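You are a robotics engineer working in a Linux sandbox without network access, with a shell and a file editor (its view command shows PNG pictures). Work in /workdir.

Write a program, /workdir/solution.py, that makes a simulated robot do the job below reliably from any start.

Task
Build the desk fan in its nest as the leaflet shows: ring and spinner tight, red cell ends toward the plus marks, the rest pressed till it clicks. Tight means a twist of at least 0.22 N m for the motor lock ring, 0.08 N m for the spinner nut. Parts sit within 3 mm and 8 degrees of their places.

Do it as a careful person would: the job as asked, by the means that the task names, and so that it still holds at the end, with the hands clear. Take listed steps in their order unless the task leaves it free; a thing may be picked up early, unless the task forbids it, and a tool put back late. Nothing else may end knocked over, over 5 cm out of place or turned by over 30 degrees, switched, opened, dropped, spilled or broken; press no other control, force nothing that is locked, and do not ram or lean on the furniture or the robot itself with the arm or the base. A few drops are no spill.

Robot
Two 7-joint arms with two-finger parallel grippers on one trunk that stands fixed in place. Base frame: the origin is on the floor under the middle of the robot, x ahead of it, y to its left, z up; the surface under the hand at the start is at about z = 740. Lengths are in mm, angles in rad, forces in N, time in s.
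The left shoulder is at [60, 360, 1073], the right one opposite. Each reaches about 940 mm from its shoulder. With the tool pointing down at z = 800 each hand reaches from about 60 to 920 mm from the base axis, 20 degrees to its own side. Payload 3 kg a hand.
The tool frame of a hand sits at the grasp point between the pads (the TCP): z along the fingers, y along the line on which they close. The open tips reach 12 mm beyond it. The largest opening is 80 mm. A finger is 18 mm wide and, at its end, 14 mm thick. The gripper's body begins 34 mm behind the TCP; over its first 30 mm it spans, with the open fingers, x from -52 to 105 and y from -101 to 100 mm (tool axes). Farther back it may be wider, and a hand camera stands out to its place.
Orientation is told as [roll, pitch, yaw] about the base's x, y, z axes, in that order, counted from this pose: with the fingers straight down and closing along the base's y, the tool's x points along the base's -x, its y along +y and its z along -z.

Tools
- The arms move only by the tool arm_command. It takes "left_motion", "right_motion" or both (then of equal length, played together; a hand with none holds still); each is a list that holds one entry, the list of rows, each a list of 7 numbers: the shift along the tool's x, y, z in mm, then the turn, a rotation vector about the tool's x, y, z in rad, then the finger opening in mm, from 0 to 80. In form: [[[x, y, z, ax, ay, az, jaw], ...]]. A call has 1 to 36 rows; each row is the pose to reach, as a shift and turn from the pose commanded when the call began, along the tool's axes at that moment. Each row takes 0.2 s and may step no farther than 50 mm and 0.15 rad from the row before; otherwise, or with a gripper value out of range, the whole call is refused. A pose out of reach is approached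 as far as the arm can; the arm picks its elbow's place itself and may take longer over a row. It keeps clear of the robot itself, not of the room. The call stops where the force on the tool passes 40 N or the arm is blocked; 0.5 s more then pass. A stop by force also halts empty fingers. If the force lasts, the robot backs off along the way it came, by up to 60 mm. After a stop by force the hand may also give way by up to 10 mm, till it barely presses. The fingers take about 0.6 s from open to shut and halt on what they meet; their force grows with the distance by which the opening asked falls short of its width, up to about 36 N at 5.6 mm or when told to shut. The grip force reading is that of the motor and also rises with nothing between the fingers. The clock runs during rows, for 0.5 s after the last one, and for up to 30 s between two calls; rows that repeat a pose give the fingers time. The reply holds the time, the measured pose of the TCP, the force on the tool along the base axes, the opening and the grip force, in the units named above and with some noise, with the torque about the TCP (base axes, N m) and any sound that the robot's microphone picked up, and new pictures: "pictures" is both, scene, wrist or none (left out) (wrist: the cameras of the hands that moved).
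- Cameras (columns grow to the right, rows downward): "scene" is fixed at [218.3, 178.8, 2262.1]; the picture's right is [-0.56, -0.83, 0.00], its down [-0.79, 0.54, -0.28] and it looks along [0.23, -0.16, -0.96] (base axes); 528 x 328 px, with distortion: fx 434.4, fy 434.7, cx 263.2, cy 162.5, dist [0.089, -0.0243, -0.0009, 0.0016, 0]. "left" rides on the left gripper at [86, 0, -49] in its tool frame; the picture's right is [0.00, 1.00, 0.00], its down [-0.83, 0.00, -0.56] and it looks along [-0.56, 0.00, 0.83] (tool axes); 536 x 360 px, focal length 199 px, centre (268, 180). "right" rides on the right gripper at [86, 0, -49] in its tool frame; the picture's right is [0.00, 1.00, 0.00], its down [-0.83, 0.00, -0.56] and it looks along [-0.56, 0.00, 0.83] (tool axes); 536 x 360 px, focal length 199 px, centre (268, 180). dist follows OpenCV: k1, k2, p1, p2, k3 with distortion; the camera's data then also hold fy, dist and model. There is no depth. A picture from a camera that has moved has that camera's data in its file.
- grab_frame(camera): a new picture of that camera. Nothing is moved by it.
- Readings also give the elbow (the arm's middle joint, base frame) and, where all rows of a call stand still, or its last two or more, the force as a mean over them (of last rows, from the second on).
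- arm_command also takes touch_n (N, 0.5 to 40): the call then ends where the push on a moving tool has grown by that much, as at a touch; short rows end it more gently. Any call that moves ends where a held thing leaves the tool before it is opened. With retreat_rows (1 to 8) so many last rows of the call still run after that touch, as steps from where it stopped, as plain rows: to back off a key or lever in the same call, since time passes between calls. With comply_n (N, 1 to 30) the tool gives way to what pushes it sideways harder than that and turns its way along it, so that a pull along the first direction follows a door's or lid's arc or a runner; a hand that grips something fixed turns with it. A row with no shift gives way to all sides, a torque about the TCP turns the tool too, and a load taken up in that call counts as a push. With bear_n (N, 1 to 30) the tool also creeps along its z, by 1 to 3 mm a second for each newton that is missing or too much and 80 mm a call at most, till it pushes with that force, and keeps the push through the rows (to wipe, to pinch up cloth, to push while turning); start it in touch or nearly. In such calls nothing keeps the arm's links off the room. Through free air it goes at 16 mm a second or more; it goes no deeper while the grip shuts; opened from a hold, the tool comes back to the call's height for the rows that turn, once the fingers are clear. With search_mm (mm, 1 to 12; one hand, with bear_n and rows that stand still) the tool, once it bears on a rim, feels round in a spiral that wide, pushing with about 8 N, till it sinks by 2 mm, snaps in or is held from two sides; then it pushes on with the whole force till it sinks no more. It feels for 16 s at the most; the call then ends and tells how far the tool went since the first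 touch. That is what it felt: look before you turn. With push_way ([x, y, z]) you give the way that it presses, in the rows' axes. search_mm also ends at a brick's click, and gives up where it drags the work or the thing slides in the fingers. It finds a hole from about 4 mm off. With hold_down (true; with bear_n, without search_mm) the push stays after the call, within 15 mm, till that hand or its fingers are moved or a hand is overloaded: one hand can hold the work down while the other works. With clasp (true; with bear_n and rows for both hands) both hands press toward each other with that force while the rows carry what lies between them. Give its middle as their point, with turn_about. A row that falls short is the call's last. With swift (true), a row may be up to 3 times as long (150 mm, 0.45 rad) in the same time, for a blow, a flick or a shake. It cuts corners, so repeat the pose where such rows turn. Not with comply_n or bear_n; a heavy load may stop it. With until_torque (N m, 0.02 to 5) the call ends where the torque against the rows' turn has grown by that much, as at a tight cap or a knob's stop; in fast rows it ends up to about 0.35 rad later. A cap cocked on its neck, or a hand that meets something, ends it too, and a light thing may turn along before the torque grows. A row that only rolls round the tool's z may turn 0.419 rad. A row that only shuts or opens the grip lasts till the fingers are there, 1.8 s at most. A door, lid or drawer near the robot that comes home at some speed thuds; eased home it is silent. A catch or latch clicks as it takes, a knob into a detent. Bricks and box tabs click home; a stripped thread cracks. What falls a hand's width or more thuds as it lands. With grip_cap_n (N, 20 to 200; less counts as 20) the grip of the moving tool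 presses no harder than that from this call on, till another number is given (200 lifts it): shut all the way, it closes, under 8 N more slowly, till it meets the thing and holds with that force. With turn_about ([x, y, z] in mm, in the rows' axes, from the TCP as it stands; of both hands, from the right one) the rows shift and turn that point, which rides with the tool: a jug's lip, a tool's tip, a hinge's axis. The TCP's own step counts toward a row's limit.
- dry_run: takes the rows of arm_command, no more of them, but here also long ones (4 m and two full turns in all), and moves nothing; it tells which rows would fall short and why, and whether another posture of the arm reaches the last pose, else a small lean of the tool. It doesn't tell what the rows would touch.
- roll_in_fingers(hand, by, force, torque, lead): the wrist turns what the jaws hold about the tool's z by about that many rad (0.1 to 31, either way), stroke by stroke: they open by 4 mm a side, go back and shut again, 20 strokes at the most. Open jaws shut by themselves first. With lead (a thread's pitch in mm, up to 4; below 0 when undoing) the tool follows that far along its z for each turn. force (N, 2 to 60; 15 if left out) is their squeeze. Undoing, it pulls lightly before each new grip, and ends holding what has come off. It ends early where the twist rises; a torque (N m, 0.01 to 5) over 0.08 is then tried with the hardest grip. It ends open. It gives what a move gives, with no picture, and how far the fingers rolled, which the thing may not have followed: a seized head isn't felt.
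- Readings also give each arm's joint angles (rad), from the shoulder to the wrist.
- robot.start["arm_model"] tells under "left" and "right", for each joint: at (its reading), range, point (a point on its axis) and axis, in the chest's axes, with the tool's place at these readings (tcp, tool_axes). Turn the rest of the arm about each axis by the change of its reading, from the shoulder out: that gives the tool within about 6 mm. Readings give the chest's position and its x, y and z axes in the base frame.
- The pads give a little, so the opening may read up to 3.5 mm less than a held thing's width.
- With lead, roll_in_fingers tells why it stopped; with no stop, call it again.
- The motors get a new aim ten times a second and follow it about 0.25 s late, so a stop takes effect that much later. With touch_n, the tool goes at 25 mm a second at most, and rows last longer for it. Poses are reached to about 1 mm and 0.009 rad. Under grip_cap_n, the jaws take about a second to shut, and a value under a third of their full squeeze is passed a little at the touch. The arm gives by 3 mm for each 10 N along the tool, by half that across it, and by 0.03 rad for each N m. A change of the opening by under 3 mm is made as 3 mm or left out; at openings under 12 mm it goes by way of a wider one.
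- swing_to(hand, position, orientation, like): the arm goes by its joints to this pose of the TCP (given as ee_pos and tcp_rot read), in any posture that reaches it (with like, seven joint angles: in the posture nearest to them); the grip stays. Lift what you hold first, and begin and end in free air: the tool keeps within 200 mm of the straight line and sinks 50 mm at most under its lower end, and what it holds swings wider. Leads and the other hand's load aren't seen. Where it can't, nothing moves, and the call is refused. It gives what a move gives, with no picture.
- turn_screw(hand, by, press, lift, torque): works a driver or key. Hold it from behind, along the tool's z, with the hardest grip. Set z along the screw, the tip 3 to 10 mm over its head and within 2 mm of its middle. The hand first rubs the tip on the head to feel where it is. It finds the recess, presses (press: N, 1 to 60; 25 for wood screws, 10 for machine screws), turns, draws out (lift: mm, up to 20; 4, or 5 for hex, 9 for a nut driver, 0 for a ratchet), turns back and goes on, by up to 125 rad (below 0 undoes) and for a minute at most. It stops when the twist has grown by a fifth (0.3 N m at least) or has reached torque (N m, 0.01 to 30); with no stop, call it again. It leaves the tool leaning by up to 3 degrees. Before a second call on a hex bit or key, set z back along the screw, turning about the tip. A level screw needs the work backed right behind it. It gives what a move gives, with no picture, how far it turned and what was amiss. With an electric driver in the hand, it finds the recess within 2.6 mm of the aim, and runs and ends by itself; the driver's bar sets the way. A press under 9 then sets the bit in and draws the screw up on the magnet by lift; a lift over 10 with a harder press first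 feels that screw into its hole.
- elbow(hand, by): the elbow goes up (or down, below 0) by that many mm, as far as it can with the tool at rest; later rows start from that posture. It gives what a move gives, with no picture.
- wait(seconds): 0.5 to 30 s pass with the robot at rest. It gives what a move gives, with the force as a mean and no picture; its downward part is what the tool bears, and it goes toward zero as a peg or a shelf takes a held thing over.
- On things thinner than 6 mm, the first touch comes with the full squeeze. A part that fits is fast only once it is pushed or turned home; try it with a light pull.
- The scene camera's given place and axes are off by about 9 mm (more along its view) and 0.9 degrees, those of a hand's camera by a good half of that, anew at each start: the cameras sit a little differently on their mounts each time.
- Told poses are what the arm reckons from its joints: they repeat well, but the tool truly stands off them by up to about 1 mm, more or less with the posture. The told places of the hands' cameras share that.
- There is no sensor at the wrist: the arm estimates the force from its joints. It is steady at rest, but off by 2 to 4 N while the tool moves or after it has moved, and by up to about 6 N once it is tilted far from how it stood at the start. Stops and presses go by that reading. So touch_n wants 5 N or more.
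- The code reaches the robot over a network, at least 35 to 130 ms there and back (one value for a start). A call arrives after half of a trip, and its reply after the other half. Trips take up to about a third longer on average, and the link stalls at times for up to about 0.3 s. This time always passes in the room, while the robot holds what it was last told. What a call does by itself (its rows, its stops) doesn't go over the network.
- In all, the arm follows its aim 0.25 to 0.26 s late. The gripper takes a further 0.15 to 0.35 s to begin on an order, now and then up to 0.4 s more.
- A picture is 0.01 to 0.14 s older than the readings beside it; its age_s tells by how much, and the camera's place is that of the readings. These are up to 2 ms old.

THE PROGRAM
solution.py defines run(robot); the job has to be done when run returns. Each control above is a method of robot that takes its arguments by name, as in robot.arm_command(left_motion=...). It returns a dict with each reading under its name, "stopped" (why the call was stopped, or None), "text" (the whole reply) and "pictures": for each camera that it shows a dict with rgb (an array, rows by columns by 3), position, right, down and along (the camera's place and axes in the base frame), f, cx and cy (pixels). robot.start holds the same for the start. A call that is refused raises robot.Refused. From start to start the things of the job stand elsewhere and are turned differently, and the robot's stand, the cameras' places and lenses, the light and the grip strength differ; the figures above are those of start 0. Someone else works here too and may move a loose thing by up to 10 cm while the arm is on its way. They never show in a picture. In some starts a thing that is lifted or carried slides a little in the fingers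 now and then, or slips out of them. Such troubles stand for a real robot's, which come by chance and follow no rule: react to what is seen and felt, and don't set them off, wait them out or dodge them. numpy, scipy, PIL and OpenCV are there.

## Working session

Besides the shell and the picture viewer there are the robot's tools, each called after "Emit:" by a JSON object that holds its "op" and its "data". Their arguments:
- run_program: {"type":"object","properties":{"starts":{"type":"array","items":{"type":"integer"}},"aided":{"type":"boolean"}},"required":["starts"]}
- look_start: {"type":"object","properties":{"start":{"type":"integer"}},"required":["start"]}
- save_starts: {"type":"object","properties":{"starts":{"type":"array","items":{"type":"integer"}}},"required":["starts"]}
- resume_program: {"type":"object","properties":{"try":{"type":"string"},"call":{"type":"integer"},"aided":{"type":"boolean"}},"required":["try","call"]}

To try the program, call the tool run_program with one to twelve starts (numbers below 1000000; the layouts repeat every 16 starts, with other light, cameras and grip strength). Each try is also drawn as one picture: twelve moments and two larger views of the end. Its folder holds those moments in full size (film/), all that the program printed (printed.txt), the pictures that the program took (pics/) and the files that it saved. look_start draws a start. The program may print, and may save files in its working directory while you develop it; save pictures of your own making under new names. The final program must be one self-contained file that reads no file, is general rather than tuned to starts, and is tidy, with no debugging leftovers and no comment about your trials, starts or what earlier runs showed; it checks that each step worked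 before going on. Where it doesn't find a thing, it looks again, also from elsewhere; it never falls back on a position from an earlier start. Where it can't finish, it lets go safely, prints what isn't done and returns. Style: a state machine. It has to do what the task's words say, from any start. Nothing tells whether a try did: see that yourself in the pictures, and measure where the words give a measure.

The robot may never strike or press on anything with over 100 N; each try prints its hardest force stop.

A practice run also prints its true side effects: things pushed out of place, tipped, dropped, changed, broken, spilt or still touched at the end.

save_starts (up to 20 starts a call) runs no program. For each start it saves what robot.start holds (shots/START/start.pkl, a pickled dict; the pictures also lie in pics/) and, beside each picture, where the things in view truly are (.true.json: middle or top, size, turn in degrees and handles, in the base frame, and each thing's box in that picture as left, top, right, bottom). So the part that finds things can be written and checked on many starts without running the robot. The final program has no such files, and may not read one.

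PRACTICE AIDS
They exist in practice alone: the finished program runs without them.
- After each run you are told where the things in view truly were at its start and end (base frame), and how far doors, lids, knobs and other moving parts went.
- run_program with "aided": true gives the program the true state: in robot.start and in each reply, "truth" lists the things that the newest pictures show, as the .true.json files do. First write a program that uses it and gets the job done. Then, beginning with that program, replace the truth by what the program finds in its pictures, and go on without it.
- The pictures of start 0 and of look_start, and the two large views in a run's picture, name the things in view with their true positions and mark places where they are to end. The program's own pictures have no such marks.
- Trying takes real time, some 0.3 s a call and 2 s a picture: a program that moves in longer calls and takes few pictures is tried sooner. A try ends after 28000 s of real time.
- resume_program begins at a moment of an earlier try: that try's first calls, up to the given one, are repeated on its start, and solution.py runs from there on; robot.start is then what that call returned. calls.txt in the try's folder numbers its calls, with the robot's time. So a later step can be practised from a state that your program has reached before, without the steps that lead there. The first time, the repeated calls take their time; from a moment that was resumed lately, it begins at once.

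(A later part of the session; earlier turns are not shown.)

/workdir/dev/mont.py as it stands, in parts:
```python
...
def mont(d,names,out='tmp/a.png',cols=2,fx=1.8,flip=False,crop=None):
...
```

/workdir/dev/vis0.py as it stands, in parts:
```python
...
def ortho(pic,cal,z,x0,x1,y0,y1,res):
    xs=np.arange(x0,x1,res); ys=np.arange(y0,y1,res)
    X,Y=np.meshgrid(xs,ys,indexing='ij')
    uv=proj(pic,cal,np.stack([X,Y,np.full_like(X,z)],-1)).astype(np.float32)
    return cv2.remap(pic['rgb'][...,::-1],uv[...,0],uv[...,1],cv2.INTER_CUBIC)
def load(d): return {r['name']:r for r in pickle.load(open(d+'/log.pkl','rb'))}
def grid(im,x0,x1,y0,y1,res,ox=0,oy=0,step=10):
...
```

```bash
cd /workdir; cat tmp/lay.py; python3 tmp/lay.py; cat solution.py | tail -120
```

```text
import json,pickle,glob
import numpy as np
for s in range(16):
    T={}
    for c in ['scene','left','right']:
        for t in json.load(open(f'shots/{s}/pics/000_{c}.true.json'))['things']:
            T[(t['name'],tuple(t['centre']))]=t
    st=pickle.load(open(f'shots/{s}/start.pkl','rb'))
    print('---',s,st['left_ee_pos'],st['right_ee_pos'],st['left_tcp_rot'],st['pictures']['scene']['position'],st['pictures']['scene']['f'],st['pictures']['left']['f'], st['pictures']['left']['rgb'].shape, st['chest position'])
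    print('  '+'; '.join(f"{k[0]} {int(k[1][0])},{int(k[1][1])},{int(k[1][2])} y{int(t['yaw'])}"+(f" t{t['tilt']}" if t['tilt'] else '') for k,t in sorted(T.items())))
--- 0 [478.3, 82.1, 997.3] [558.4, -390.0, 1083.5] [0.0, 0.0, 0.0] [ 218.3  178.8 2262.1] 434.4 199.3 (360, 536, 3) [0.1, -0.0, 1073.0]
  battery cell 452,-63,749 y-47; battery cell 685,-174,749 y-89; centre cap 477,180,745 y-65; desk fan body 648,30,773 y-90; fan motor 481,-200,769 y-37; fan propeller 781,-308,750 y-28; foot cover 628,484,750 y-102; front guard 743,258,763 y-1; motor lock ring 473,69,750 y131; retaining cap 511,-25,746 y-92; retaining cap 569,269,746 y-85; retaining cap 586,197,746 y98; retaining cap 637,-156,746 y-41; speed board 515,-441,756 y-13; speed knob 625,307,748 y-134; spinner nut 549,-358,747 y152
--- 1 [494.7, 351.3, 992.1] [555.4, -9.4, 1084.1] [0.0, 0.0, -0.002] [ 265.6  414.1 1806.7] 280.4 199.3 (360, 536, 3) [-0.0, -0.0, 1073.1]
  battery cell 525,-26,749 y-19; battery cell 652,-275,749 y-104; centre cap 543,615,745 y-66; desk fan body 598,130,773 y-90; fan motor 772,66,769 y-24; fan propeller 690,-89,750 y-167; foot cover 477,527,750 y-174; front guard 715,393,763 y18; motor lock ring 811,-125,750 y-109; retaining cap 421,13,746 y161; retaining cap 421,207,746 y-1; retaining cap 495,424,746 y-135; retaining cap 568,463,746 y109; speed board 465,-181,756 y-74; speed knob 409,373,748 y116; spinner nut 518,-119,747 y-62
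--- 2 [596.0, 169.4, 992.1] [588.7, -304.2, 1096.0] [0.0, 0.0, -0.002] [ 309.6  315.4 1870.8] 282.1 199.3 (360, 536, 3) [-0.0, -0.1, 1073.2]
  battery cell 439,-299,749 y-82; battery cell 483,-394,749 y-30; centre cap 418,392,745 y155; desk fan body 598,80,773 y-90; desk fan cell holder 565,-265,745 y-90; fan motor 493,-249,769 y-58; fan propeller 731,-146,750 y-19; foot cover 632,519,750 y-111; front guard 638,311,763 y-83; motor lock ring 498,-128,750 y37; retaining cap 518,231,746 y-104; retaining cap 619,-89,746 y26; retaining cap 748,294,746 y164; speed board 759,-305,756 y-28; speed knob 512,284,748 y-72; spinner nut 420,-102,747 y152
--- 3 [540.5, 185.2, 1075.0] [560.5, -334.4, 1091.8] [0.0, 0.0, 0.002] [ 205.7  691.2 1576.6] 398.9 199.3 (360, 536, 3) [0.0, 0.0, 1073.0]
  battery cell 522,-132,749 y61; battery cell 604,-290,749 y-92; centre cap 589,182,745 y112; desk fan cell holder 665,-365,745 y-90; fan motor 584,-191,769 y47; fan propeller 853,-239,750 y-10; foot cover 757,446,750 y-73; front guard 781,219,763 y85; motor lock ring 505,-222,750 y90; retaining cap 509,25,746 y-150; retaining cap 513,172,746 y-36; retaining cap 651,209,746 y-37; retaining cap 855,99,746 y172; speed board 892,-356,756 y59; speed knob 544,235,748 y44; spinner nut 734,-416,747 y-26
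--- 4 [481.0, 62.4, 1010.7] [498.6, -408.4, 1007.3] [0.0, 0.0, 0.0] [  47.2  778.7 1309.5] 373.8 199.3 (360, 536, 3) [-0.2, -0.1, 1073.1]
  battery cell 426,-464,749 y-115; battery cell 746,-164,749 y-97; centre cap 439,225,745 y-46; desk fan cell holder 515,-365,745 y-90; fan motor 465,-244,769 y104; fan propeller 655,-250,750 y-90; foot cover 505,411,750 y155; front guard 566,212,763 y-82; motor lock ring 592,-461,750 y-83; retaining cap 350,38,746 y111; retaining cap 357,92,746 y72; retaining cap 389,-167,746 y-139; retaining cap 685,326,746 y17; speed board 778,-325,756 y37; speed knob 352,149,748 y42; spinner nut 378,-336,747 y53
--- 5 [536.9, 324.1, 1077.7] [665.7, -192.6, 1077.3] [0.0, 0.0, 0.0] [ 240.1  811.9 1437.5] 376.4 199.3 (360, 536, 3) [0.1, -0.0, 1073.0]
  battery cell 545,-201,749 y-72; battery cell 745,-396,749 y112; centre cap 683,542,745 y8; desk fan cell holder 665,-265,745 y-90; fan motor 515,29,769 y-4; fan propeller 801,-154,750 y125; foot cover 687,446,750 y3; front guard 836,306,763 y-85; motor lock ring 673,-139,750 y-178; retaining cap 507,235,746 y8; retaining cap 542,370,746 y46; retaining cap 604,390,746 y151; retaining cap 639,229,746 y-26; speed board 820,-291,756 y60; speed knob 681,327,748 y-133; spinner nut 544,-278,747 y86
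--- 6 [600.8, 257.7, 1037.0] [471.5, -205.3, 1016.6] [0.0, 0.0, 0.0] [ 267.2  984.1 1219.9] 352.1 199.3 (360, 536, 3) [0.0, 0.1, 1072.9]
  battery cell 378,-359,749 y25; battery cell 485,-109,749 y-77; centre cap 321,345,745 y-113; desk fan cell holder 465,-215,745 y-90; fan motor 426,-73,769 y150; fan propeller 619,-106,750 y-137; foot cover 460,527,750 y-169; front guard 544,352,763 y-85; motor lock ring 567,-315,750 y135; retaining cap 339,297,746 y-56; retaining cap 342,-7,746 y-40; retaining cap 396,391,746 y142; retaining cap 659,303,746 y166; speed board 367,-146,756 y-132; speed knob 417,290,748 y58; spinner nut 311,-140,747 y-85
--- 7 [445.6, 406.5, 1000.2] [479.1, -74.9, 1047.8] [0.0, 0.002, 0.002] [ 394.7  -47.6 1890.1] 434.4 199.3 (360, 536, 3) [0.0, -0.0, 1073.0]
  battery cell 504,-67,749 y54; battery cell 829,61,749 y32; centre cap 592,432,745 y73; desk fan cell holder 615,-165,745 y-90; fan motor 462,121,769 y121; fan propeller 702,-30,750 y-75; foot cover 596,593,750 y-71; front guard 785,408,763 y-68; motor lock ring 867,-184,750 y-15; retaining cap 483,204,746 y-133; retaining cap 485,475,746 y79; retaining cap 498,375,746 y96; retaining cap 512,519,746 y-153; speed board 748,-153,756 y-75; speed knob 734,559,748 y-134; spinner nut 730,-227,747 y-99
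--- 8 [469.7, 254.0, 1077.7] [595.0, -106.1, 1089.6] [0.0, 0.0, 0.0] [ 124.3  771.7 1458.9] 386.7 199.3 (360, 536, 3) [-0.1, 0.1, 1073.0]
  battery cell 603,-353,749 y-37; battery cell 754,-313,749 y-62; centre cap 421,355,745 y147; desk fan body 598,130,773 y-90; fan motor 429,-135,769 y79; fan propeller 741,-112,750 y-29; foot cover 651,497,750 y-2; front guard 709,360,763 y-92; motor lock ring 434,69,750 y60; retaining cap 406,444,746 y-60; retaining cap 487,474,746 y-13; retaining cap 518,427,746 y-177; retaining cap 554,280,746 y178; speed board 559,-40,756 y-59; speed knob 481,263,748 y29; spinner nut 448,-208,747 y-68
--- 9 [493.2, 345.5, 1039.8] [657.0, -112.9, 1057.4] [0.0, 0.0, -0.002] [ 187.7  984.1 1143.3] 434.4 199.3 (360, 536, 3) [-0.0, 0.0, 1072.9]
  battery cell 383,-312,749 y172; battery cell 655,13,749 y-101; centre cap 330,214,745 y79; desk fan leaflet 863,17,873 y-91; fan motor 425,284,769 y172; fan propeller 609,-114,750 y-72; foot cover 499,494,750 y169; front guard 614,356,763 y180; motor lock ring 452,-113,750 y51; retaining cap 363,432,746 y-15; retaining cap 412,-20,746 y-159; retaining cap 422,413,746 y-41; retaining cap 473,302,746 y162; speed board 629,-283,756 y70; speed knob 344,328,748 y35; spinner nut 301,-192,747 y172
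--- 10 [629.0, 193.9, 1096.3] [538.0, -331.7, 1022.3] [0.0, 0.0, 0.0] [ 245.5  803.3 1555.6] 369.5 199.3 (360, 536, 3) [0.1, 0.1, 1073.1]
  battery cell 420,-310,749 y46; battery cell 787,-350,749 y-60; centre cap 398,185,745 y-4; desk fan cell holder 565,-315,745 y-90; fan motor 418,-44,769 y-61; fan propeller 767,-171,750 y170; foot cover 648,387,750 y9; front guard 692,234,763 y96; motor lock ring 415,69,750 y27; retaining cap 382,7,746 y-119; retaining cap 451,390,746 y-25; retaining cap 495,-193,746 y-51; retaining cap 544,254,746 y17; speed board 472,-132,756 y-3; speed knob 651,495,748 y52; spinner nut 566,-229,747 y154
--- 11 [532.1, 226.1, 1044.0] [538.3, -165.6, 1003.5] [0.0, 0.001, 0.0] [ 246.4 1022.1 1205.4] 434.4 199.3 (360, 536, 3) [0.1, -0.0, 1073.2]
  battery cell 509,-301,749 y56; battery cell 619,-206,749 y105; centre cap 683,488,745 y-108; desk fan cell holder 615,-315,745 y-90; fan motor 693,-275,769 y-31; fan propeller 862,-260,750 y117; foot cover 531,366,750 y-90; front guard 663,295,763 y-84; motor lock ring 541,-203,750 y149; retaining cap 445,-31,746 y16; retaining cap 467,225,746 y17; retaining cap 517,193,746 y-125; retaining cap 817,80,746 y-135; speed board 705,-140,756 y-93; speed knob 450,86,748 y-135; spinner nut 463,-85,747 y142
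--- 12 [405.7, 319.2, 1009.8] [480.7, -64.8, 1041.8] [0.0, 0.0, 0.0] [ 261.4  859.7 1528.3] 334.7 199.3 (360, 536, 3) [-0.1, 0.0, 1072.9]
  battery cell 449,-82,749 y150; battery cell 475,-4,749 y-49; centre cap 467,424,745 y-80; desk fan cell holder 515,-165,745 y-90; fan motor 373,239,769 y147; fan propeller 643,-38,750 y-77; foot cover 632,552,750 y160; front guard 646,389,763 y7; motor lock ring 474,-290,750 y48; retaining cap 360,8,746 y40; retaining cap 361,123,746 y68; retaining cap 453,562,746 y-43; retaining cap 468,615,746 y-166; speed board 375,-157,756 y81; speed knob 458,349,748 y134; spinner nut 411,25,747 y1
--- 13 [571.1, 191.3, 1016.0] [604.6, -217.1, 1072.4] [0.0, 0.0, 0.0] [ 328.6 -641.1 1527.7] 398.3 199.3 (360, 536, 3) [-0.0, -0.0, 1073.0]
  battery cell 556,-345,749 y-97; battery cell 816,-272,749 y93; centre cap 562,358,745 y-10; desk fan body 698,80,773 y-90; fan motor 527,28,769 y44; fan propeller 755,-139,750 y-79; foot cover 792,501,750 y-150; front guard 807,325,763 y-3; motor lock ring 768,-360,750 y-18; retaining cap 583,228,746 y175; retaining cap 620,-76,746 y178; retaining cap 655,-108,746 y60; retaining cap 677,288,746 y110; speed board 864,-186,756 y-102; speed knob 521,156,748 y-105; spinner nut 587,-174,747 y-104
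--- 14 [555.0, 125.6, 997.4] [590.2, -345.4, 994.0] [0.0, 0.0, -0.002] [ 473.3 -865.8 1167.6] 422.5 199.3 (360, 536, 3) [0.1, -0.1, 1073.0]
  battery cell 511,-149,749 y-44; battery cell 801,-341,749 y-62; centre cap 553,203,745 y62; desk fan cell holder 615,-315,745 y-90; fan motor 724,-381,769 y32; fan propeller 847,-213,750 y84; foot cover 596,451,750 y-40; front guard 731,274,763 y-179; motor lock ring 453,-64,750 y118; retaining cap 459,111,746 y40; retaining cap 490,2,746 y-17; retaining cap 547,263,746 y37; retaining cap 836,5,746 y-174; speed board 521,-292,756 y-118; speed knob 492,234,748 y-118; spinner nut 595,-123,747 y159
--- 15 [484.7, 178.3, 1015.4] [629.4, -187.4, 1064.4] [0.0, 0.0, -0.002] [ 474.8 -723.1 1471. ] 339.3 199.3 (360, 536, 3) [0.0, -0.1, 1073.0]
  battery cell 490,-308,749 y157; battery cell 545,-403,749 y-123; centre cap 560,309,745 y-58; desk fan body 648,30,773 y-90; fan motor 487,119,769 y-81; fan propeller 576,-185,750 y70; foot cover 707,454,750 y-24; front guard 695,255,763 y-87; motor lock ring 781,-292,750 y0; retaining cap 461,235,746 y-61; retaining cap 483,-39,746 y-172; retaining cap 499,255,746 y-167; retaining cap 831,194,746 y-146; speed board 846,-180,756 y118; speed knob 574,181,748 y80; spinner nut 480,-396,747 y20
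        rec={k:v for k,v in s.last.items() if k!='pictures'}; rec['pic']=pic; rec['name']=name; rec['hand']=h
        s.log.append(rec); cv2.imwrite(f'v_{name}.png',pic['rgb'][...,::-1])
    def save(s): pickle.dump(s.log,open('log.pkl','wb'))
    def look(s,h,target,dist,elev,azim,name,jaw=80):
        # camera looks at target from dist; view direction has elevation elev below horizontal and azimuth azim
        R=rpy([0,-(np.arcsin(0.8275)-elev),azim])
        a=R@CAMR[:,2]
        c=np.array(target)-a*dist
        p=c-R@CAMP
        r=s.go(h,p,R,jaw,'wrist'); s.keep(h,name)
        print(name,np.round(p,1),r[h+'_ee_pos'],r['stopped'])
    def under(s,h,xy,z,yaw,name,off=60,jaw=80):
        R=rpy([0,0,yaw]); p=np.array([xy[0],xy[1],z])-R@np.array([off,0,0])
        p0,_=s.pose(h)
        if np.linalg.norm(p-p0)>150 and p0[2]<880:
            s.go(h,[p0[0],p0[1],880],s.pose(h)[1],jaw); s.go(h,[p[0],p[1],880],R,jaw)
        r=s.go(h,p,R,jaw,'wrist',hold=1); s.keep(h,name)
        print(name,np.round(p,1),r[h+'_ee_pos'],r['stopped'])
    def park(s,h):
        sg=1 if h=='left' else -1
        p0,R=s.pose(h)
        s.go(h,[p0[0],p0[1],max(p0[2],1000)],R)
        s.go(h,[400,sg*560,1050],rpy([0,0,0]))
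def truth(robot,name,i=0):
    return [t for t in robot.start['truth'] if t['name']==name][i]
def show(b,h,tag=''):
    r=b.last
    extra=[l for l in r['text'].split('\n') if not l.startswith(('left_','right_','chest','clock','stops so')) and 'joints allow' not in l]
    print(f"{tag} t={r['clock']} p={r[h+'_ee_pos']} r={r[h+'_tcp_rot']} F={r[h+'_ft_force']} Tz={r[h+'_torque'][2]} w={r[h+'_grip_width']}",' | '.join(extra))
def V(y): return rpy([0,0,y])
def near(y,ref,per): return ref+(y-ref+per/2)%per-per/2
def pick(b,h,xy,ztip,yaw,w,name,zs=870):
    p0,R=b.pose(h)
    b.go(h,[p0[0],p0[1],max(p0[2],zs)],R,b.last[h+'_grip_width'])
    b.go(h,[*xy,zs],V(yaw),min(80,w+24))
    b.go(h,[*xy,ztip+12+25],V(yaw),min(80,w+24),step=25)
    b.go(h,[*xy,ztip+12],V(yaw),min(80,w+24),step=10)
    b.cmd(h,[[0,0,0,0,0,0,0]]*3,'wrist'); show(b,h,name+' gripped'); b.keep(h,name+'_g')
    z=b.last[h+'_ee_pos'][2]
    b.go(h,[*xy,zs],V(yaw),0,step=25)
    return z-740
def bring(b,h,xy,z,R,name,zs=870):
    b.go(h,[*xy,zs],R,0,step=30); b.go(h,[*xy,z+12],R,0,step=20); b.go(h,[*xy,z],R,0,'wrist',step=6); show(b,h,name+' hover'); b.keep(h,name+'_h')
def bear(b,h,f,name,n=10,jaw=0,**kw):
    b.cmd(h,[[0,0,0,0,0,0,jaw]]*n,bear_n=f,**kw); show(b,h,f'{name} bear {f} {kw}')
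def release(b,h,w,name,zs=870):
    b.cmd(h,[[0,0,0,0,0,0,w]]*3); p,R=b.pose(h)
    b.go(h,[p[0],p[1],p[2]+35],R,w,'wrist',step=15); b.keep(h,name+'_r')
    b.go(h,[p[0],p[1],zs],R,w)
def push(b,h,xy,z,R,name,fs):
    b.go(h,[*xy,850],R,0); b.go(h,[*xy,z+12+12],R,0,step=20); b.go(h,[*xy,z+12+3],R,0,step=6)
    for f in fs: bear(b,h,f,name+' push',n=6)
    b.go(h,[*xy,z+50],R,0,step=10); b.go(h,[*xy,z+50],R,60,'wrist',hold=2); b.keep(h,name+'_p')
def now(b,h,name,xy):
    p0,R=b.pose(h)
    b.go(h,[p0[0],p0[1],max(p0[2],860)],R,80)
    b.go(h,[xy[0]+40,xy[1],860],V(0),80,'wrist')
    t=min([t for t in b.last['truth'] if t['name']==name],key=lambda t:np.hypot(*(np.array(t['centre'][:2])-xy)))
    return np.array(t['centre'][:2]),np.radians(t['yaw'])
def curve(b,h,n,d,jaw,name):
    out=[]
    for i in range(n):
        r=b.cmd(h,[[0,0,0,0,0,d,jaw]]); out.append((r[h+'_tcp_rot'][2],r[h+'_torque'][2]))
    print(name,' '.join(f'{a:.2f}:{t:.2f}' for a,t in out))
def run(robot):
    b=B(robot); H=(535,130); F=(411,130)
    s=int(os.getcwd().split('start')[-1])
    if s==9:
        b.park('left'); h='right'
        g=pick(b,h,(383,-312),745,np.radians(-8),18,'cell',zs=850)
        bring(b,h,(F[0],F[1]-59),762+g+4,V(np.pi/2),'cell',zs=850)
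        for f in (4,4,8,12): bear(b,h,f,'cell',n=6)
        release(b,h,24,'cell',zs=850)
        push(b,h,(F[0],F[1]-59),771,V(0),'cell',(10,15))
        g=pick(b,h,(629,-283),752.5,np.radians(-20),6,'board',zs=850)
        bring(b,h,F,762+g+4,V(0),'board',zs=850)
        for f in (4,8,12,16): bear(b,h,f,'board',n=6)
        release(b,h,13,'board',zs=850)
        push(b,h,F,788,V(0),'board',(5,15))
        b.park(h); h='left'
        a=np.radians(169); c=np.array([499,494])+60*np.array([np.cos(a),np.sin(a)])
        g=pick(b,h,c,752,np.radians(-11),48,'cover',zs=860)
        bring(b,h,(F[0],F[1]+60),788+g,V(-np.pi/2),'cover',zs=860)
        for f in (4,4,4,4,8): bear(b,h,f,'cover',n=6)
        release(b,h,58,'cover')
        push(b,h,(F[0],F[1]+22),783,V(0),'cover',(5,10,15,20,25,30))
        b.go(h,[344,328,860],V(0))
        for y in (0,-0.8,-1.57,0.8,1.57):
            print(y,robot.dry_run(left_motion=[b.rows(h,[344,328,860],V(y),40,step=500,astep=3)+b.rows(h,[344,328,756],V(y),40,step=500,astep=3)])['text'])
        g=pick(b,h,(344,328),744,-1.57,24,'knob',zs=850)
        bring(b,h,F,787+g+4,V(0),'knob',zs=850)
        for f in (4,8,12,16): bear(b,h,f,'knob',n=6)
        release(b,h,36,'knob')
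    else:
        b.park('right'); h='left'
        c,y=now(b,h,'fan motor',(425,284)); g=pick(b,h,c,757,near(y-np.pi/2,-0.5,np.pi),28,'motor')
        bring(b,h,H,763+g+5,V(0),'motor')
        for f in (5,10): bear(b,h,f,'motor')
        release(b,h,44,'motor'); b.park(h); h='right'
        if s==41:
            c,y=now(b,h,'motor lock ring',(452,-113)); g=pick(b,h,c,746,0.5,53,'ring')
            bring(b,h,H,772+g,V(0.8),'ring')
            bear(b,h,5,'ring'); bear(b,h,5,'ring'); w=65; lead=2; tq=0.3
        else:
            c,y=now(b,h,'fan propeller',(609,-114)); g=pick(b,h,c,756,0.5,30,'prop')
            bring(b,h,H,807+g+4,V(0.8),'prop')
            for f in (5,10,10): bear(b,h,f,'prop')
            release(b,h,45,'prop')
            c,y=now(b,h,'spinner nut',(301,-192)); g=pick(b,h,c,744,0.5,26,'nut')
            bring(b,h,H,807+g+4,V(0.8),'nut')
            bear(b,h,5,'nut'); w=39; lead=1; tq=0.12
        for i in range(3):
            b.last=robot.roll_in_fingers(hand=h,by=31,force=20,torque=tq,lead=lead); show(b,h,'roll')
            if 'twist' in b.last['text']: break
        p,_=b.pose(h); b.go(h,[*H,p[2]],V(2.5),w,'wrist'); b.keep(h,'tight')
        curve(b,h,8,0.04,w,'open')
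        b.cmd(h,[[0,0,0,0,0,0,0]]*3)
        curve(b,h,25,0.02,0,'shut'); curve(b,h,30,0.06,0,'shut')
        b.cmd(h,[[0,0,0,0,0,0,w]]*3,'wrist'); b.keep(h,'end')
    b.save()
```

```bash
cd /workdir; ls start0 start0/pics; ls runs/010_start41 runs/010_start9; cat runs/010_start41/printed.txt | cut -c1-260 | tail -30
```

```text
start0:
pics

start0/pics:
000_left.json
000_left.png
000_right.json
000_right.png
000_scene.json
000_scene.png
runs/010_start41:
calls.txt
film
film.png
pics
printed.txt
solution.py

runs/010_start9:
calls.txt
film
film.png
log.pkl
pics
printed.txt
solution.py
v_board_g.png
v_board_h.png
v_board_p.png
v_board_r.png
v_cell_g.png
v_cell_h.png
v_cell_p.png
v_cell_r.png
v_cover_g.png
v_cover_h.png
v_cover_p.png
v_cover_r.png
v_knob_g.png
v_knob_h.png
v_knob_r.png
Traceback (most recent call last):
  File "solution.py", line 123, in run
    c,y=now(b,h,'fan motor',(425,284)); g=pick(b,h,c,757,near(y-np.pi/2,-0.5,np.pi),28,'motor')
                                          ~~~~^^^^^^^^^^^^^^^^^^^^^^^^^^^^^^^^^^^^^^^^^^^^^^^^^
  File "solution.py", line 61, in pick
    b.go(h,[p0[0],p0[1],max(p0[2],zs)],R,b.last[h+'_grip_width'])
    ~~~~^^^^^^^^^^^^^^^^^^^^^^^^^^^^^^^^^^^^^^^^^^^^^^^^^^^^^^^^^
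  File "solution.py", line 25, in go
    return s.cmd(h,s.rows(h,p,R,jaw,step=step,hold=hold),pictures,**kw)
           ~~~~~^^^^^^^^^^^^^^^^^^^^^^^^^^^^^^^^^^^^^^^^^^^^^^^^^^^^^^^
  File "solution.py", line 19, in cmd
    s.last=s.r.arm_command(**{h+'_motion':[rows]},**kw)
           ~~~~~~~~~~~~~~~^^^^^^^^^^^^^^^^^^^^^^^^^^^^^
Refused: 80.1 is not a number from 0 to 80
```

View /workdir/start0/pics/000_left.png

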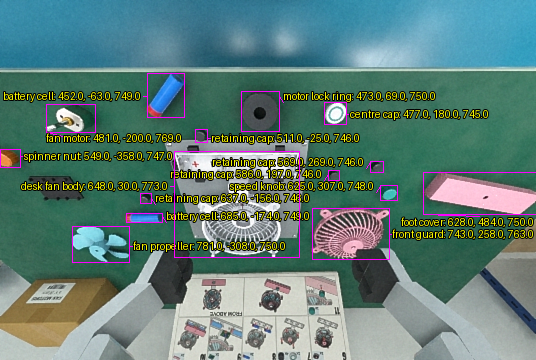

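```bash
cd /workdir; python3 -c "
import json
d=json.load(open('shots/0/pics/000_scene.true.json'))
print([k for k in d])
for t in d['things']: print(t)
for k in d:
    if k!='things': print(k,d[k])
"; ls runs/004_start9 runs/005_start9 | tr '\n' ' '; cat dev/mont.py
```

```text
['time_s', 'things']
{'name': 'fan motor', 'centre': [481.0, -200.0, 769.0], 'size': [28.0, 34.0, 58.0], 'yaw': -37.0, 'tilt': 0, 'foot_top_z': [740.0, 798.0], 'box': [304, 171, 314, 180]}
{'name': 'fan propeller', 'centre': [781.0, -308.0, 750.0], 'size': [118.0, 122.0, 21.0], 'yaw': -28.0, 'tilt': 0, 'foot_top_z': [740.0, 761.0], 'box': [270, 85, 302, 113]}
{'name': 'front guard', 'centre': [743.0, 258.0, 763.0], 'size': [148.0, 148.0, 46.0], 'yaw': -1.0, 'tilt': 0, 'foot_top_z': [740.0, 786.0], 'box': [137, 162, 189, 213]}
{'name': 'speed board', 'centre': [515.0, -441.0, 756.0], 'size': [42.0, 32.0, 32.0], 'yaw': -13.0, 'tilt': 0, 'foot_top_z': [740.0, 772.0], 'box': [350, 128, 362, 141]}
{'name': 'motor lock ring', 'centre': [473.0, 69.0, 750.0], 'size': [53.0, 53.0, 20.0], 'yaw': 131.0, 'tilt': 0, 'foot_top_z': [740.0, 760.0]}
{'name': 'spinner nut', 'centre': [549.0, -358.0, 747.0], 'size': [26.0, 26.0, 14.0], 'yaw': 152.0, 'tilt': 0, 'foot_top_z': [740.0, 754.0], 'box': [330, 135, 337, 143]}
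{'name': 'centre cap', 'centre': [477.0, 180.0, 745.0], 'size': [30.0, 30.0, 10.0], 'yaw': -65.0, 'tilt': 0, 'foot_top_z': [740.0, 749.0]}
{'name': 'retaining cap', 'centre': [511.0, -25.0, 746.0], 'size': [16.0, 16.0, 13.0], 'yaw': -92.0, 'tilt': 0, 'foot_top_z': [740.0, 753.0]}
{'name': 'retaining cap', 'centre': [586.0, 197.0, 746.0], 'size': [16.0, 16.0, 13.0], 'yaw': 98.0, 'tilt': 0, 'foot_top_z': [740.0, 753.0], 'box': [198, 210, 203, 216]}
{'name': 'retaining cap', 'centre': [637.0, -156.0, 746.0], 'size': [16.0, 16.0, 13.0], 'yaw': -41.0, 'tilt': 0, 'foot_top_z': [740.0, 753.0]}
{'name': 'retaining cap', 'centre': [569.0, 269.0, 746.0], 'size': [16.0, 16.0, 13.0], 'yaw': -85.0, 'tilt': 0, 'foot_top_z': [740.0, 753.0], 'box': [182, 226, 188, 231]}
{'name': 'battery cell', 'centre': [685.0, -174.0, 749.0], 'size': [65.0, 18.0, 18.0], 'yaw': -89.0, 'tilt': 0, 'foot_top_z': [740.0, 758.0], 'box': [263, 129, 280, 142]}
{'name': 'battery cell', 'centre': [452.0, -63.0, 749.0], 'size': [65.0, 18.0, 18.0], 'yaw': -47.0, 'tilt': 0, 'foot_top_z': [740.0, 758.0], 'box': [280, 194, 287, 206]}
{'name': 'foot cover', 'centre': [628.0, 484.0, 750.0], 'size': [200.0, 48.0, 20.0], 'yaw': -102.0, 'tilt': 0, 'foot_top_z': [740.0, 760.0], 'box': [89, 231, 152, 268]}
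{'name': 'speed knob', 'centre': [625.0, 307.0, 748.0], 'size': [24.0, 24.0, 15.0], 'yaw': -134.0, 'tilt': 0, 'foot_top_z': [740.0, 755.0], 'box': [164, 218, 171, 225]}
{'name': 'desk fan body', 'centre': [648.0, 30.0, 773.0], 'size': [200.0, 222.0, 53.0], 'yaw': -90.0, 'tilt': 0, 'foot_top_z': [746.0, 799.0], 'box': [198, 137, 270, 188]}
time_s 0.0
runs/004_start9: calls.txt film film.png log.pkl pics printed.txt solution.py v_board0.png v_board1.png v_board2.png v_cell0.png v_centrecap0.png v_centrecap1.png v_fanmotor0.png v_fanmotor1.png v_foot0.png v_foot1.png v_footcover0.png v_footcover1.png v_footl0.png v_footl1.png v_footr0.png v_footr1.png v_frontguard0.png v_frontguard1.png v_hub0.png v_hub1.png v_leafr0.png v_leafr1.png v_leafr2.png v_leafr3.png v_nut0.png v_nut1.png v_propeller0.png v_propeller1.png v_retainingcap0.png v_retainingcap1.png v_ring0.png v_ring1.png v_speedknob0.png v_speedknob1.png  runs/005_start9: calls.txt film film.png log.pkl pics printed.txt solution.py v_L0.png v_L1.png v_L10.png v_L11.png v_L12.png v_L13.png v_L14.png v_L15.png v_L16.png v_L17.png v_L2.png v_L3.png v_L4.png v_L5.png v_L6.png v_L7.png v_L8.png v_L9.png v_j0.png v_j16.png v_j40.png v_pad0.png v_pad1.png import cv2,numpy as np,sys,glob
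def mont(d,names,out='tmp/a.png',cols=2,fx=1.8,flip=False,crop=None):
    ims=[]
    for n in names:
        im=cv2.imread(f'{d}/v_{n}.png')
        if crop: im=im[crop[1]:crop[3],crop[0]:crop[2]]
        if flip: im=im[::-1,::-1]
        im=cv2.resize(im,None,fx=fx,fy=fx,interpolation=cv2.INTER_CUBIC); cv2.putText(im,n,(5,22),0,0.7,(0,255,255),2); ims.append(im)
    while len(ims)%cols: ims.append(np.zeros_like(ims[0]))
    cv2.imwrite(out,np.vstack([np.hstack(ims[i:i+cols]) for i in range(0,len(ims),cols)]))
```

```bash
cd /workdir; python3 -c "
import sys; sys.path.insert(0,'dev')
from mont import mont
mont('runs/004_start9',['fanmotor1','ring1','propeller1','nut1','frontguard1','centrecap1','retainingcap1','cell0','board1','footcover1','speedknob1','foot1'],cols=3,fx=1.2)
mont('runs/005_start9',['L0','L3','L6','L9','L12','L15'],out='tmp/b.png',cols=3,fx=1.2)
"
```

```text
(no output)
```

View /workdir/tmp/a.png

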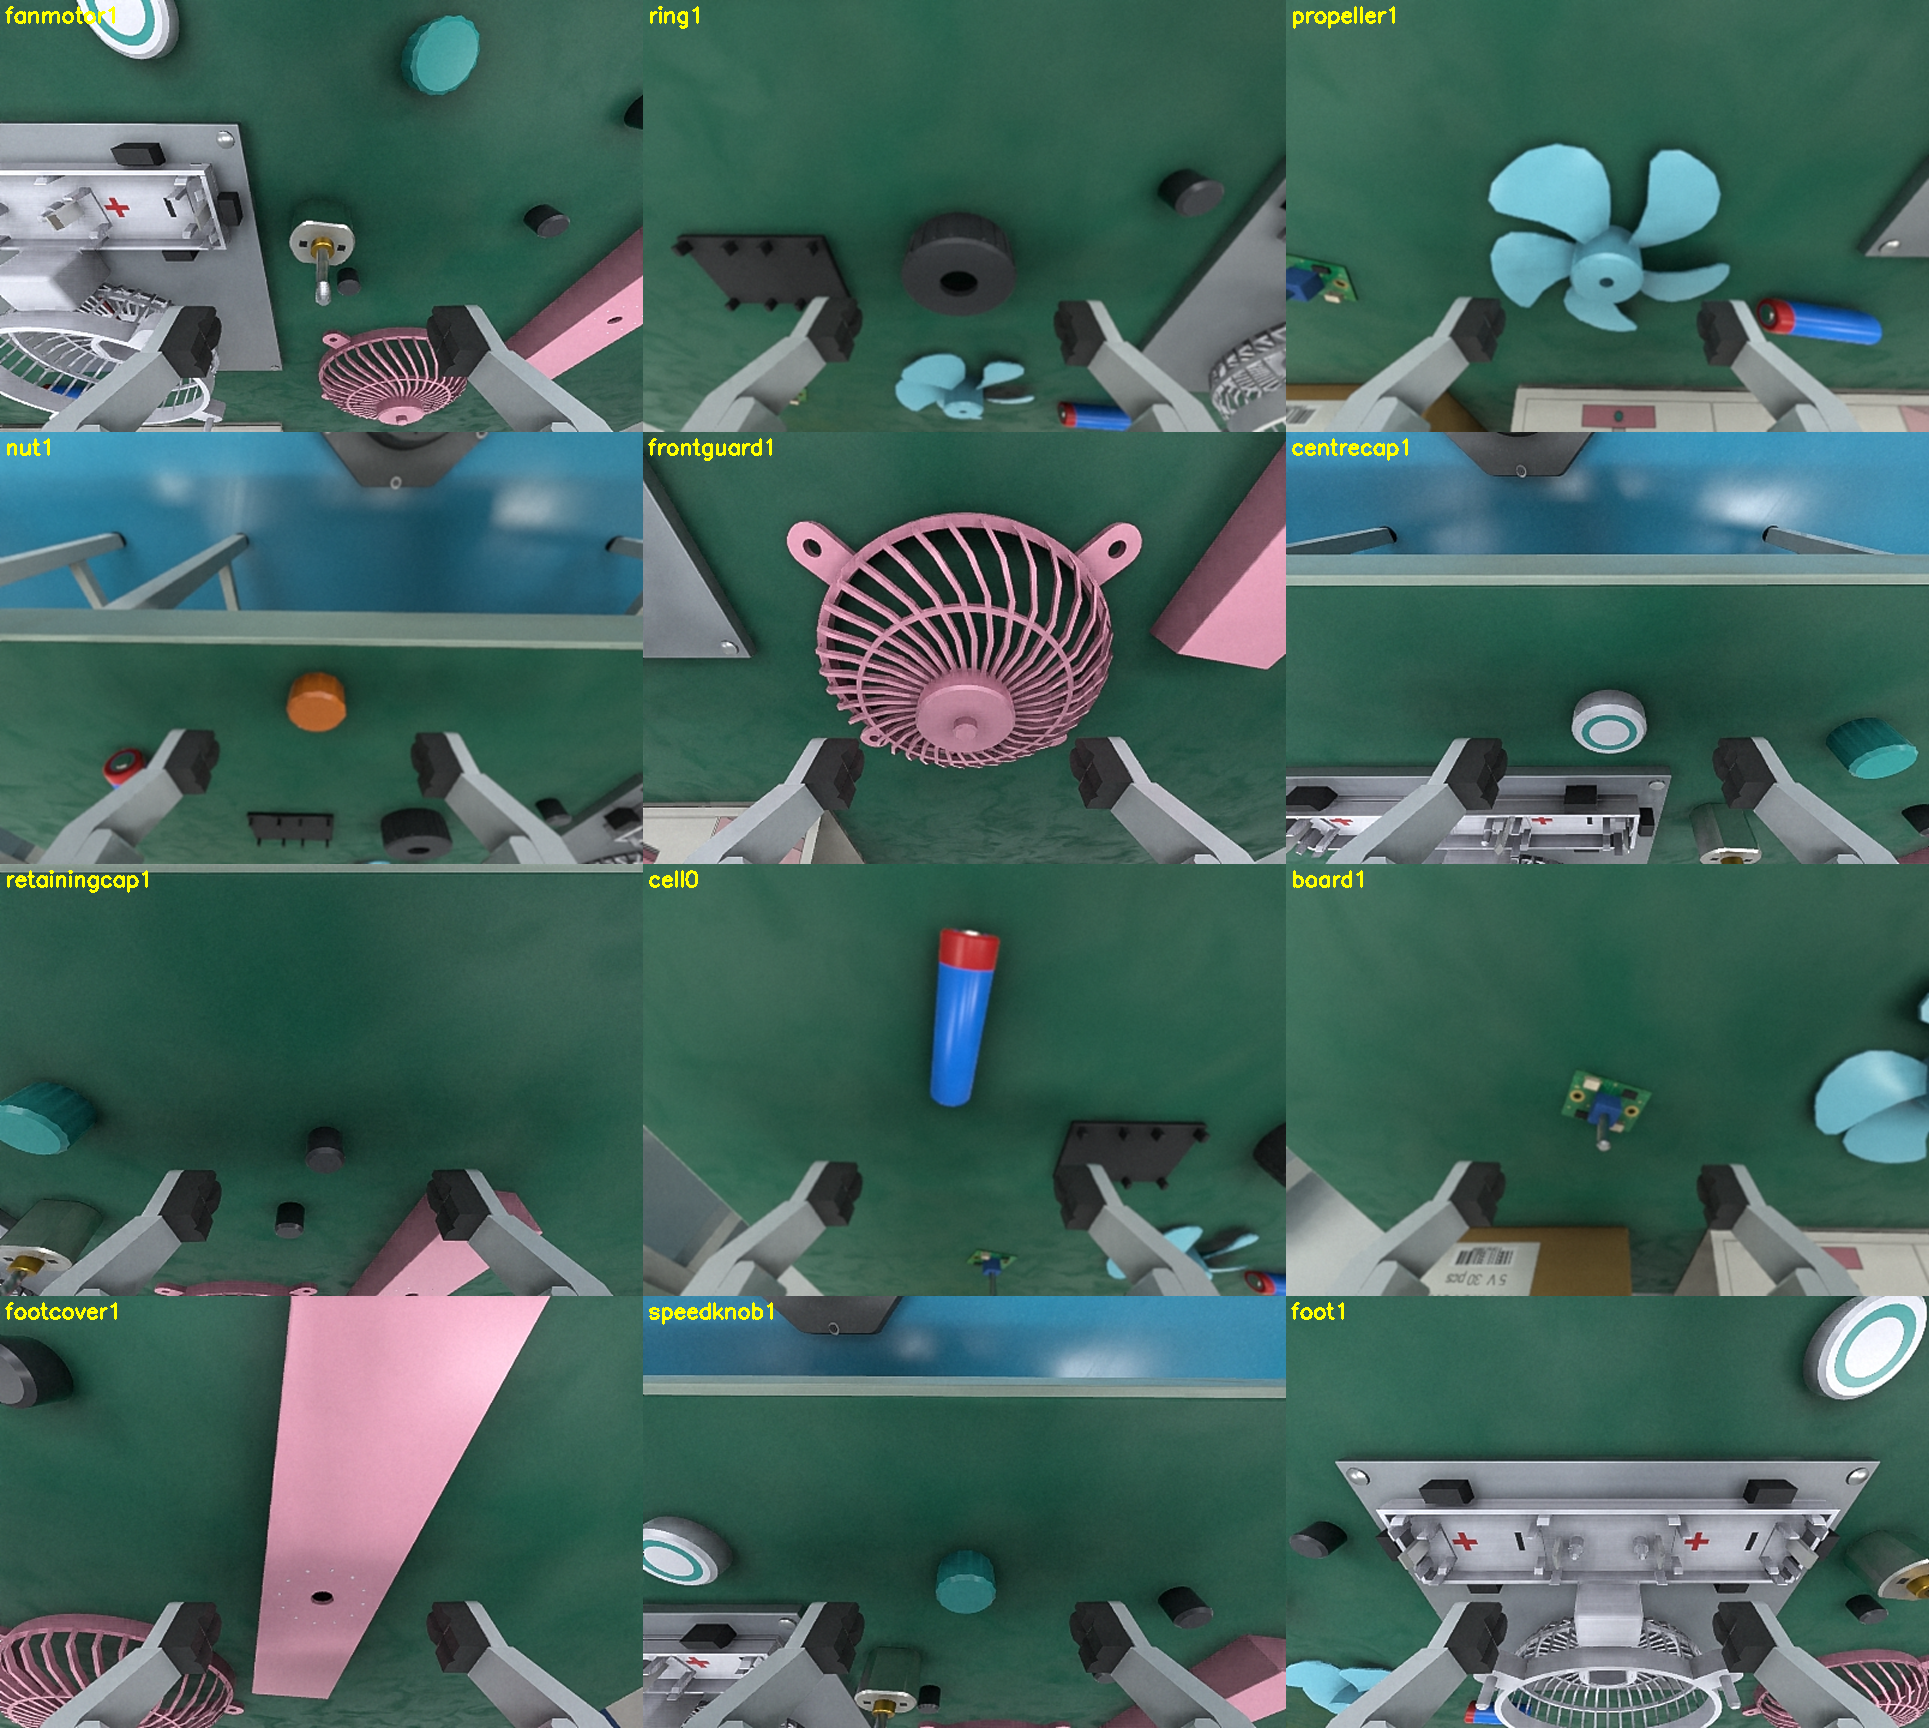

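View /workdir/tmp/b.png

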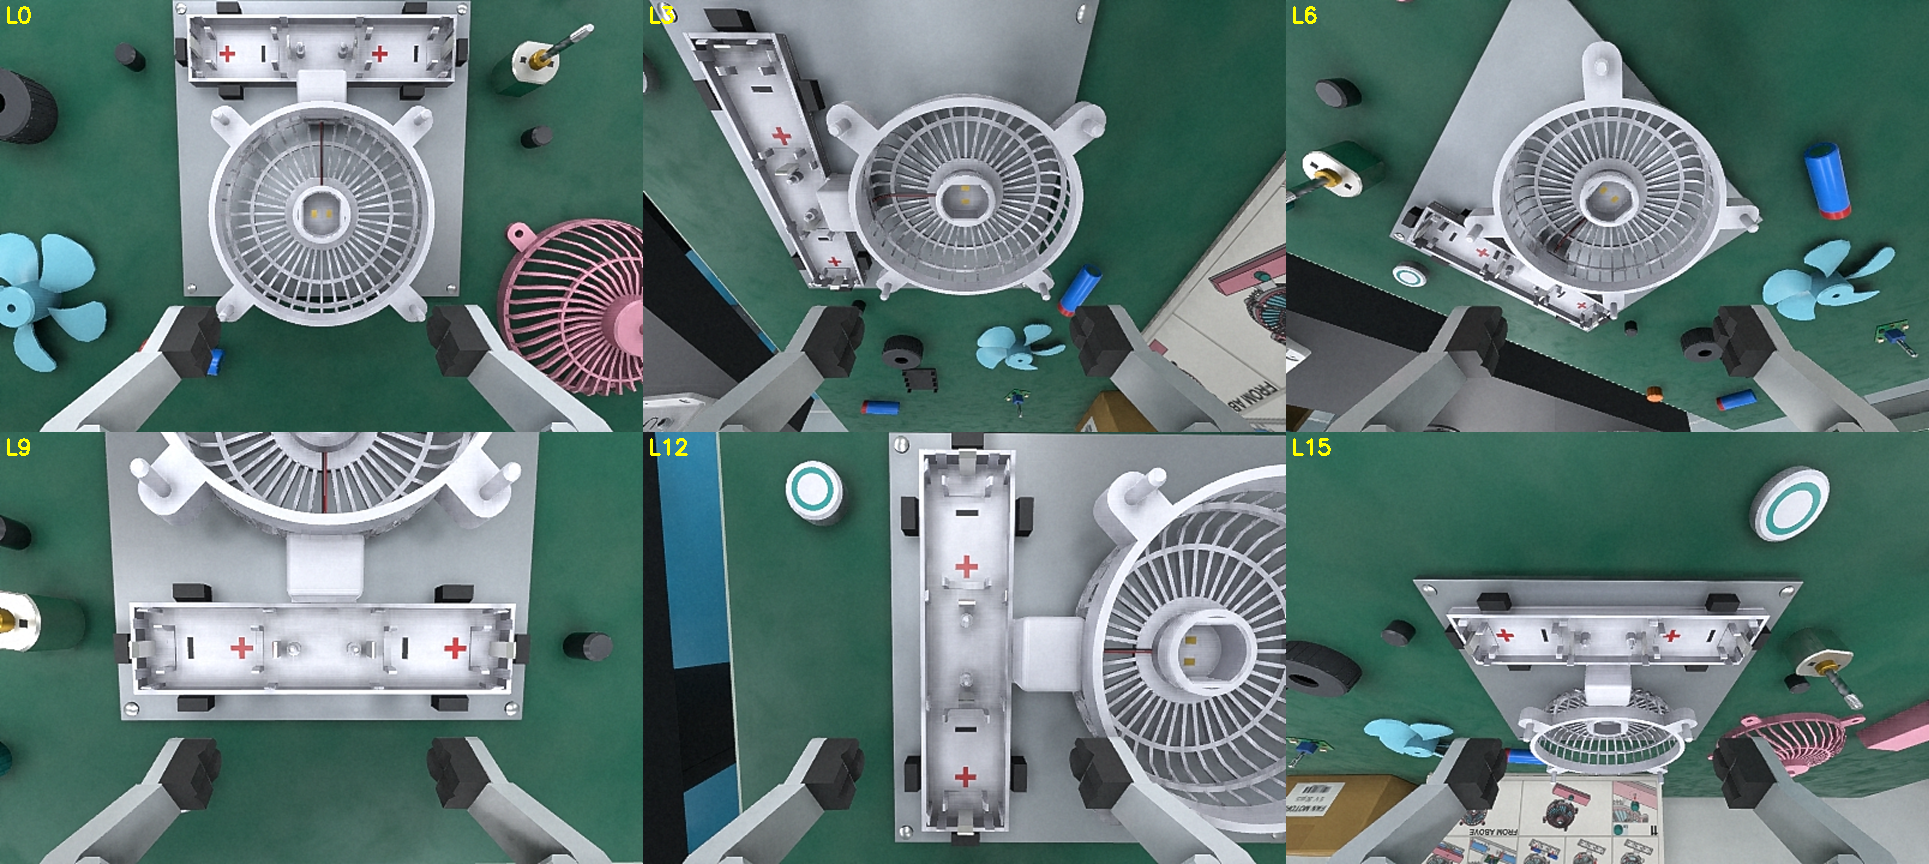

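```bash
cd /workdir; cat > tmp/o2.py <<'E'
import sys; sys.path.insert(0,'dev')
from vis0 import *
import json
ims=[]
for s in [3,5,7,13,6,4]:
    st=pickle.load(open(f'shots/{s}/start.pkl','rb'))
    L=ortho(st['pictures']['left'],np.zeros(6),740,200,1200,-800,900,2.7)
    R=ortho(st['pictures']['right'],np.zeros(6),740,200,1200,-800,900,2.7)
    y=(np.array(st['left_ee_pos'])[1]+st['right_ee_pos'][1])/2
    k=int((y+800)/2.7); im=np.hstack([R[:,:k],L[:,k:]])
    im=grid(im,200,1200,-800,900,2.7,step=100); cv2.putText(im,str(s),(40,60),0,1,(0,0,255),2); ims.append(im)
cv2.imwrite('tmp/a.png',np.vstack([np.hstack(ims[i:i+3]) for i in (0,3)]))
ims=[]
for s in range(16):
    st=pickle.load(open(f'shots/{s}/start.pkl','rb'))
    for h in ('left','right'):
        im=cv2.resize(st['pictures'][h]['rgb'][...,::-1],None,fx=0.6,fy=0.6,interpolation=cv2.INTER_AREA); cv2.putText(im,f'{s}{h[0]}',(5,22),0,0.7,(0,255,255),2); ims.append(im)
while len(ims)%6: ims.append(ims[0]*0)
cv2.imwrite('tmp/b.png',np.vstack([np.hstack(ims[i:i+6]) for i in range(0,len(ims),6)]))
E
python3 tmp/o2.py; python3 -c "
import pickle
st=pickle.load(open('shots/3/start.pkl','rb'))
print(st.keys())
for j in st['arm_model']['left'].items(): print(j)
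"
```

```text
dict_keys(['stopped', 'text', 'clock', 'left_ee_pos', 'left_tcp_rot', 'left_ft_force', 'left_torque', 'left_grip_width', 'left_grasp_force', 'left_joint angles', 'left_elbow', 'right_ee_pos', 'right_tcp_rot', 'right_ft_force', 'right_torque', 'right_grip_width', 'right_grasp_force', 'right_joint angles', 'right_elbow', 'chest position', 'chest axes', 'pictures', 'arm_model'])
('at', [0.25866, -0.111, 0.08779, 2.1876, 0.01134, 1.06378, 0.34191])
('range', [[-2.86234, 2.86234], [-1.72788, 1.72788], [-2.86234, 2.86234], [0.10472, 3.03687], [-2.86234, 2.86234], [-0.57596, 3.12414], [-3.64774, 2.07694]])
('point', [[60.0, 360.0, 0.0], [60.0, 360.0, 0.0], [26.2, 368.9, 314.1], [103.3, 341.1, 323.2], [457.2, 214.7, 209.1], [457.2, 214.7, 209.1], [540.3, 185.3, 102.2]])
('axis', [[0.0, 0.0, -1.0], [0.2557, 0.9668, 0.0], [0.1071, -0.0283, -0.9938], [0.339, 0.9408, 0.0097], [-0.8244, 0.292, 0.4849], [0.3338, 0.9426, -0.0002], [-0.0006, 0.0004, 1.0]])
('slides', [False, False, False, False, False, False, False])
('tcp', [540.3, 185.3, 2.2])
('tool_axes', [[-1.0, -0.0015, -0.0006], [-0.0015, 1.0, -0.0004], [0.0006, -0.0004, -1.0]])
```

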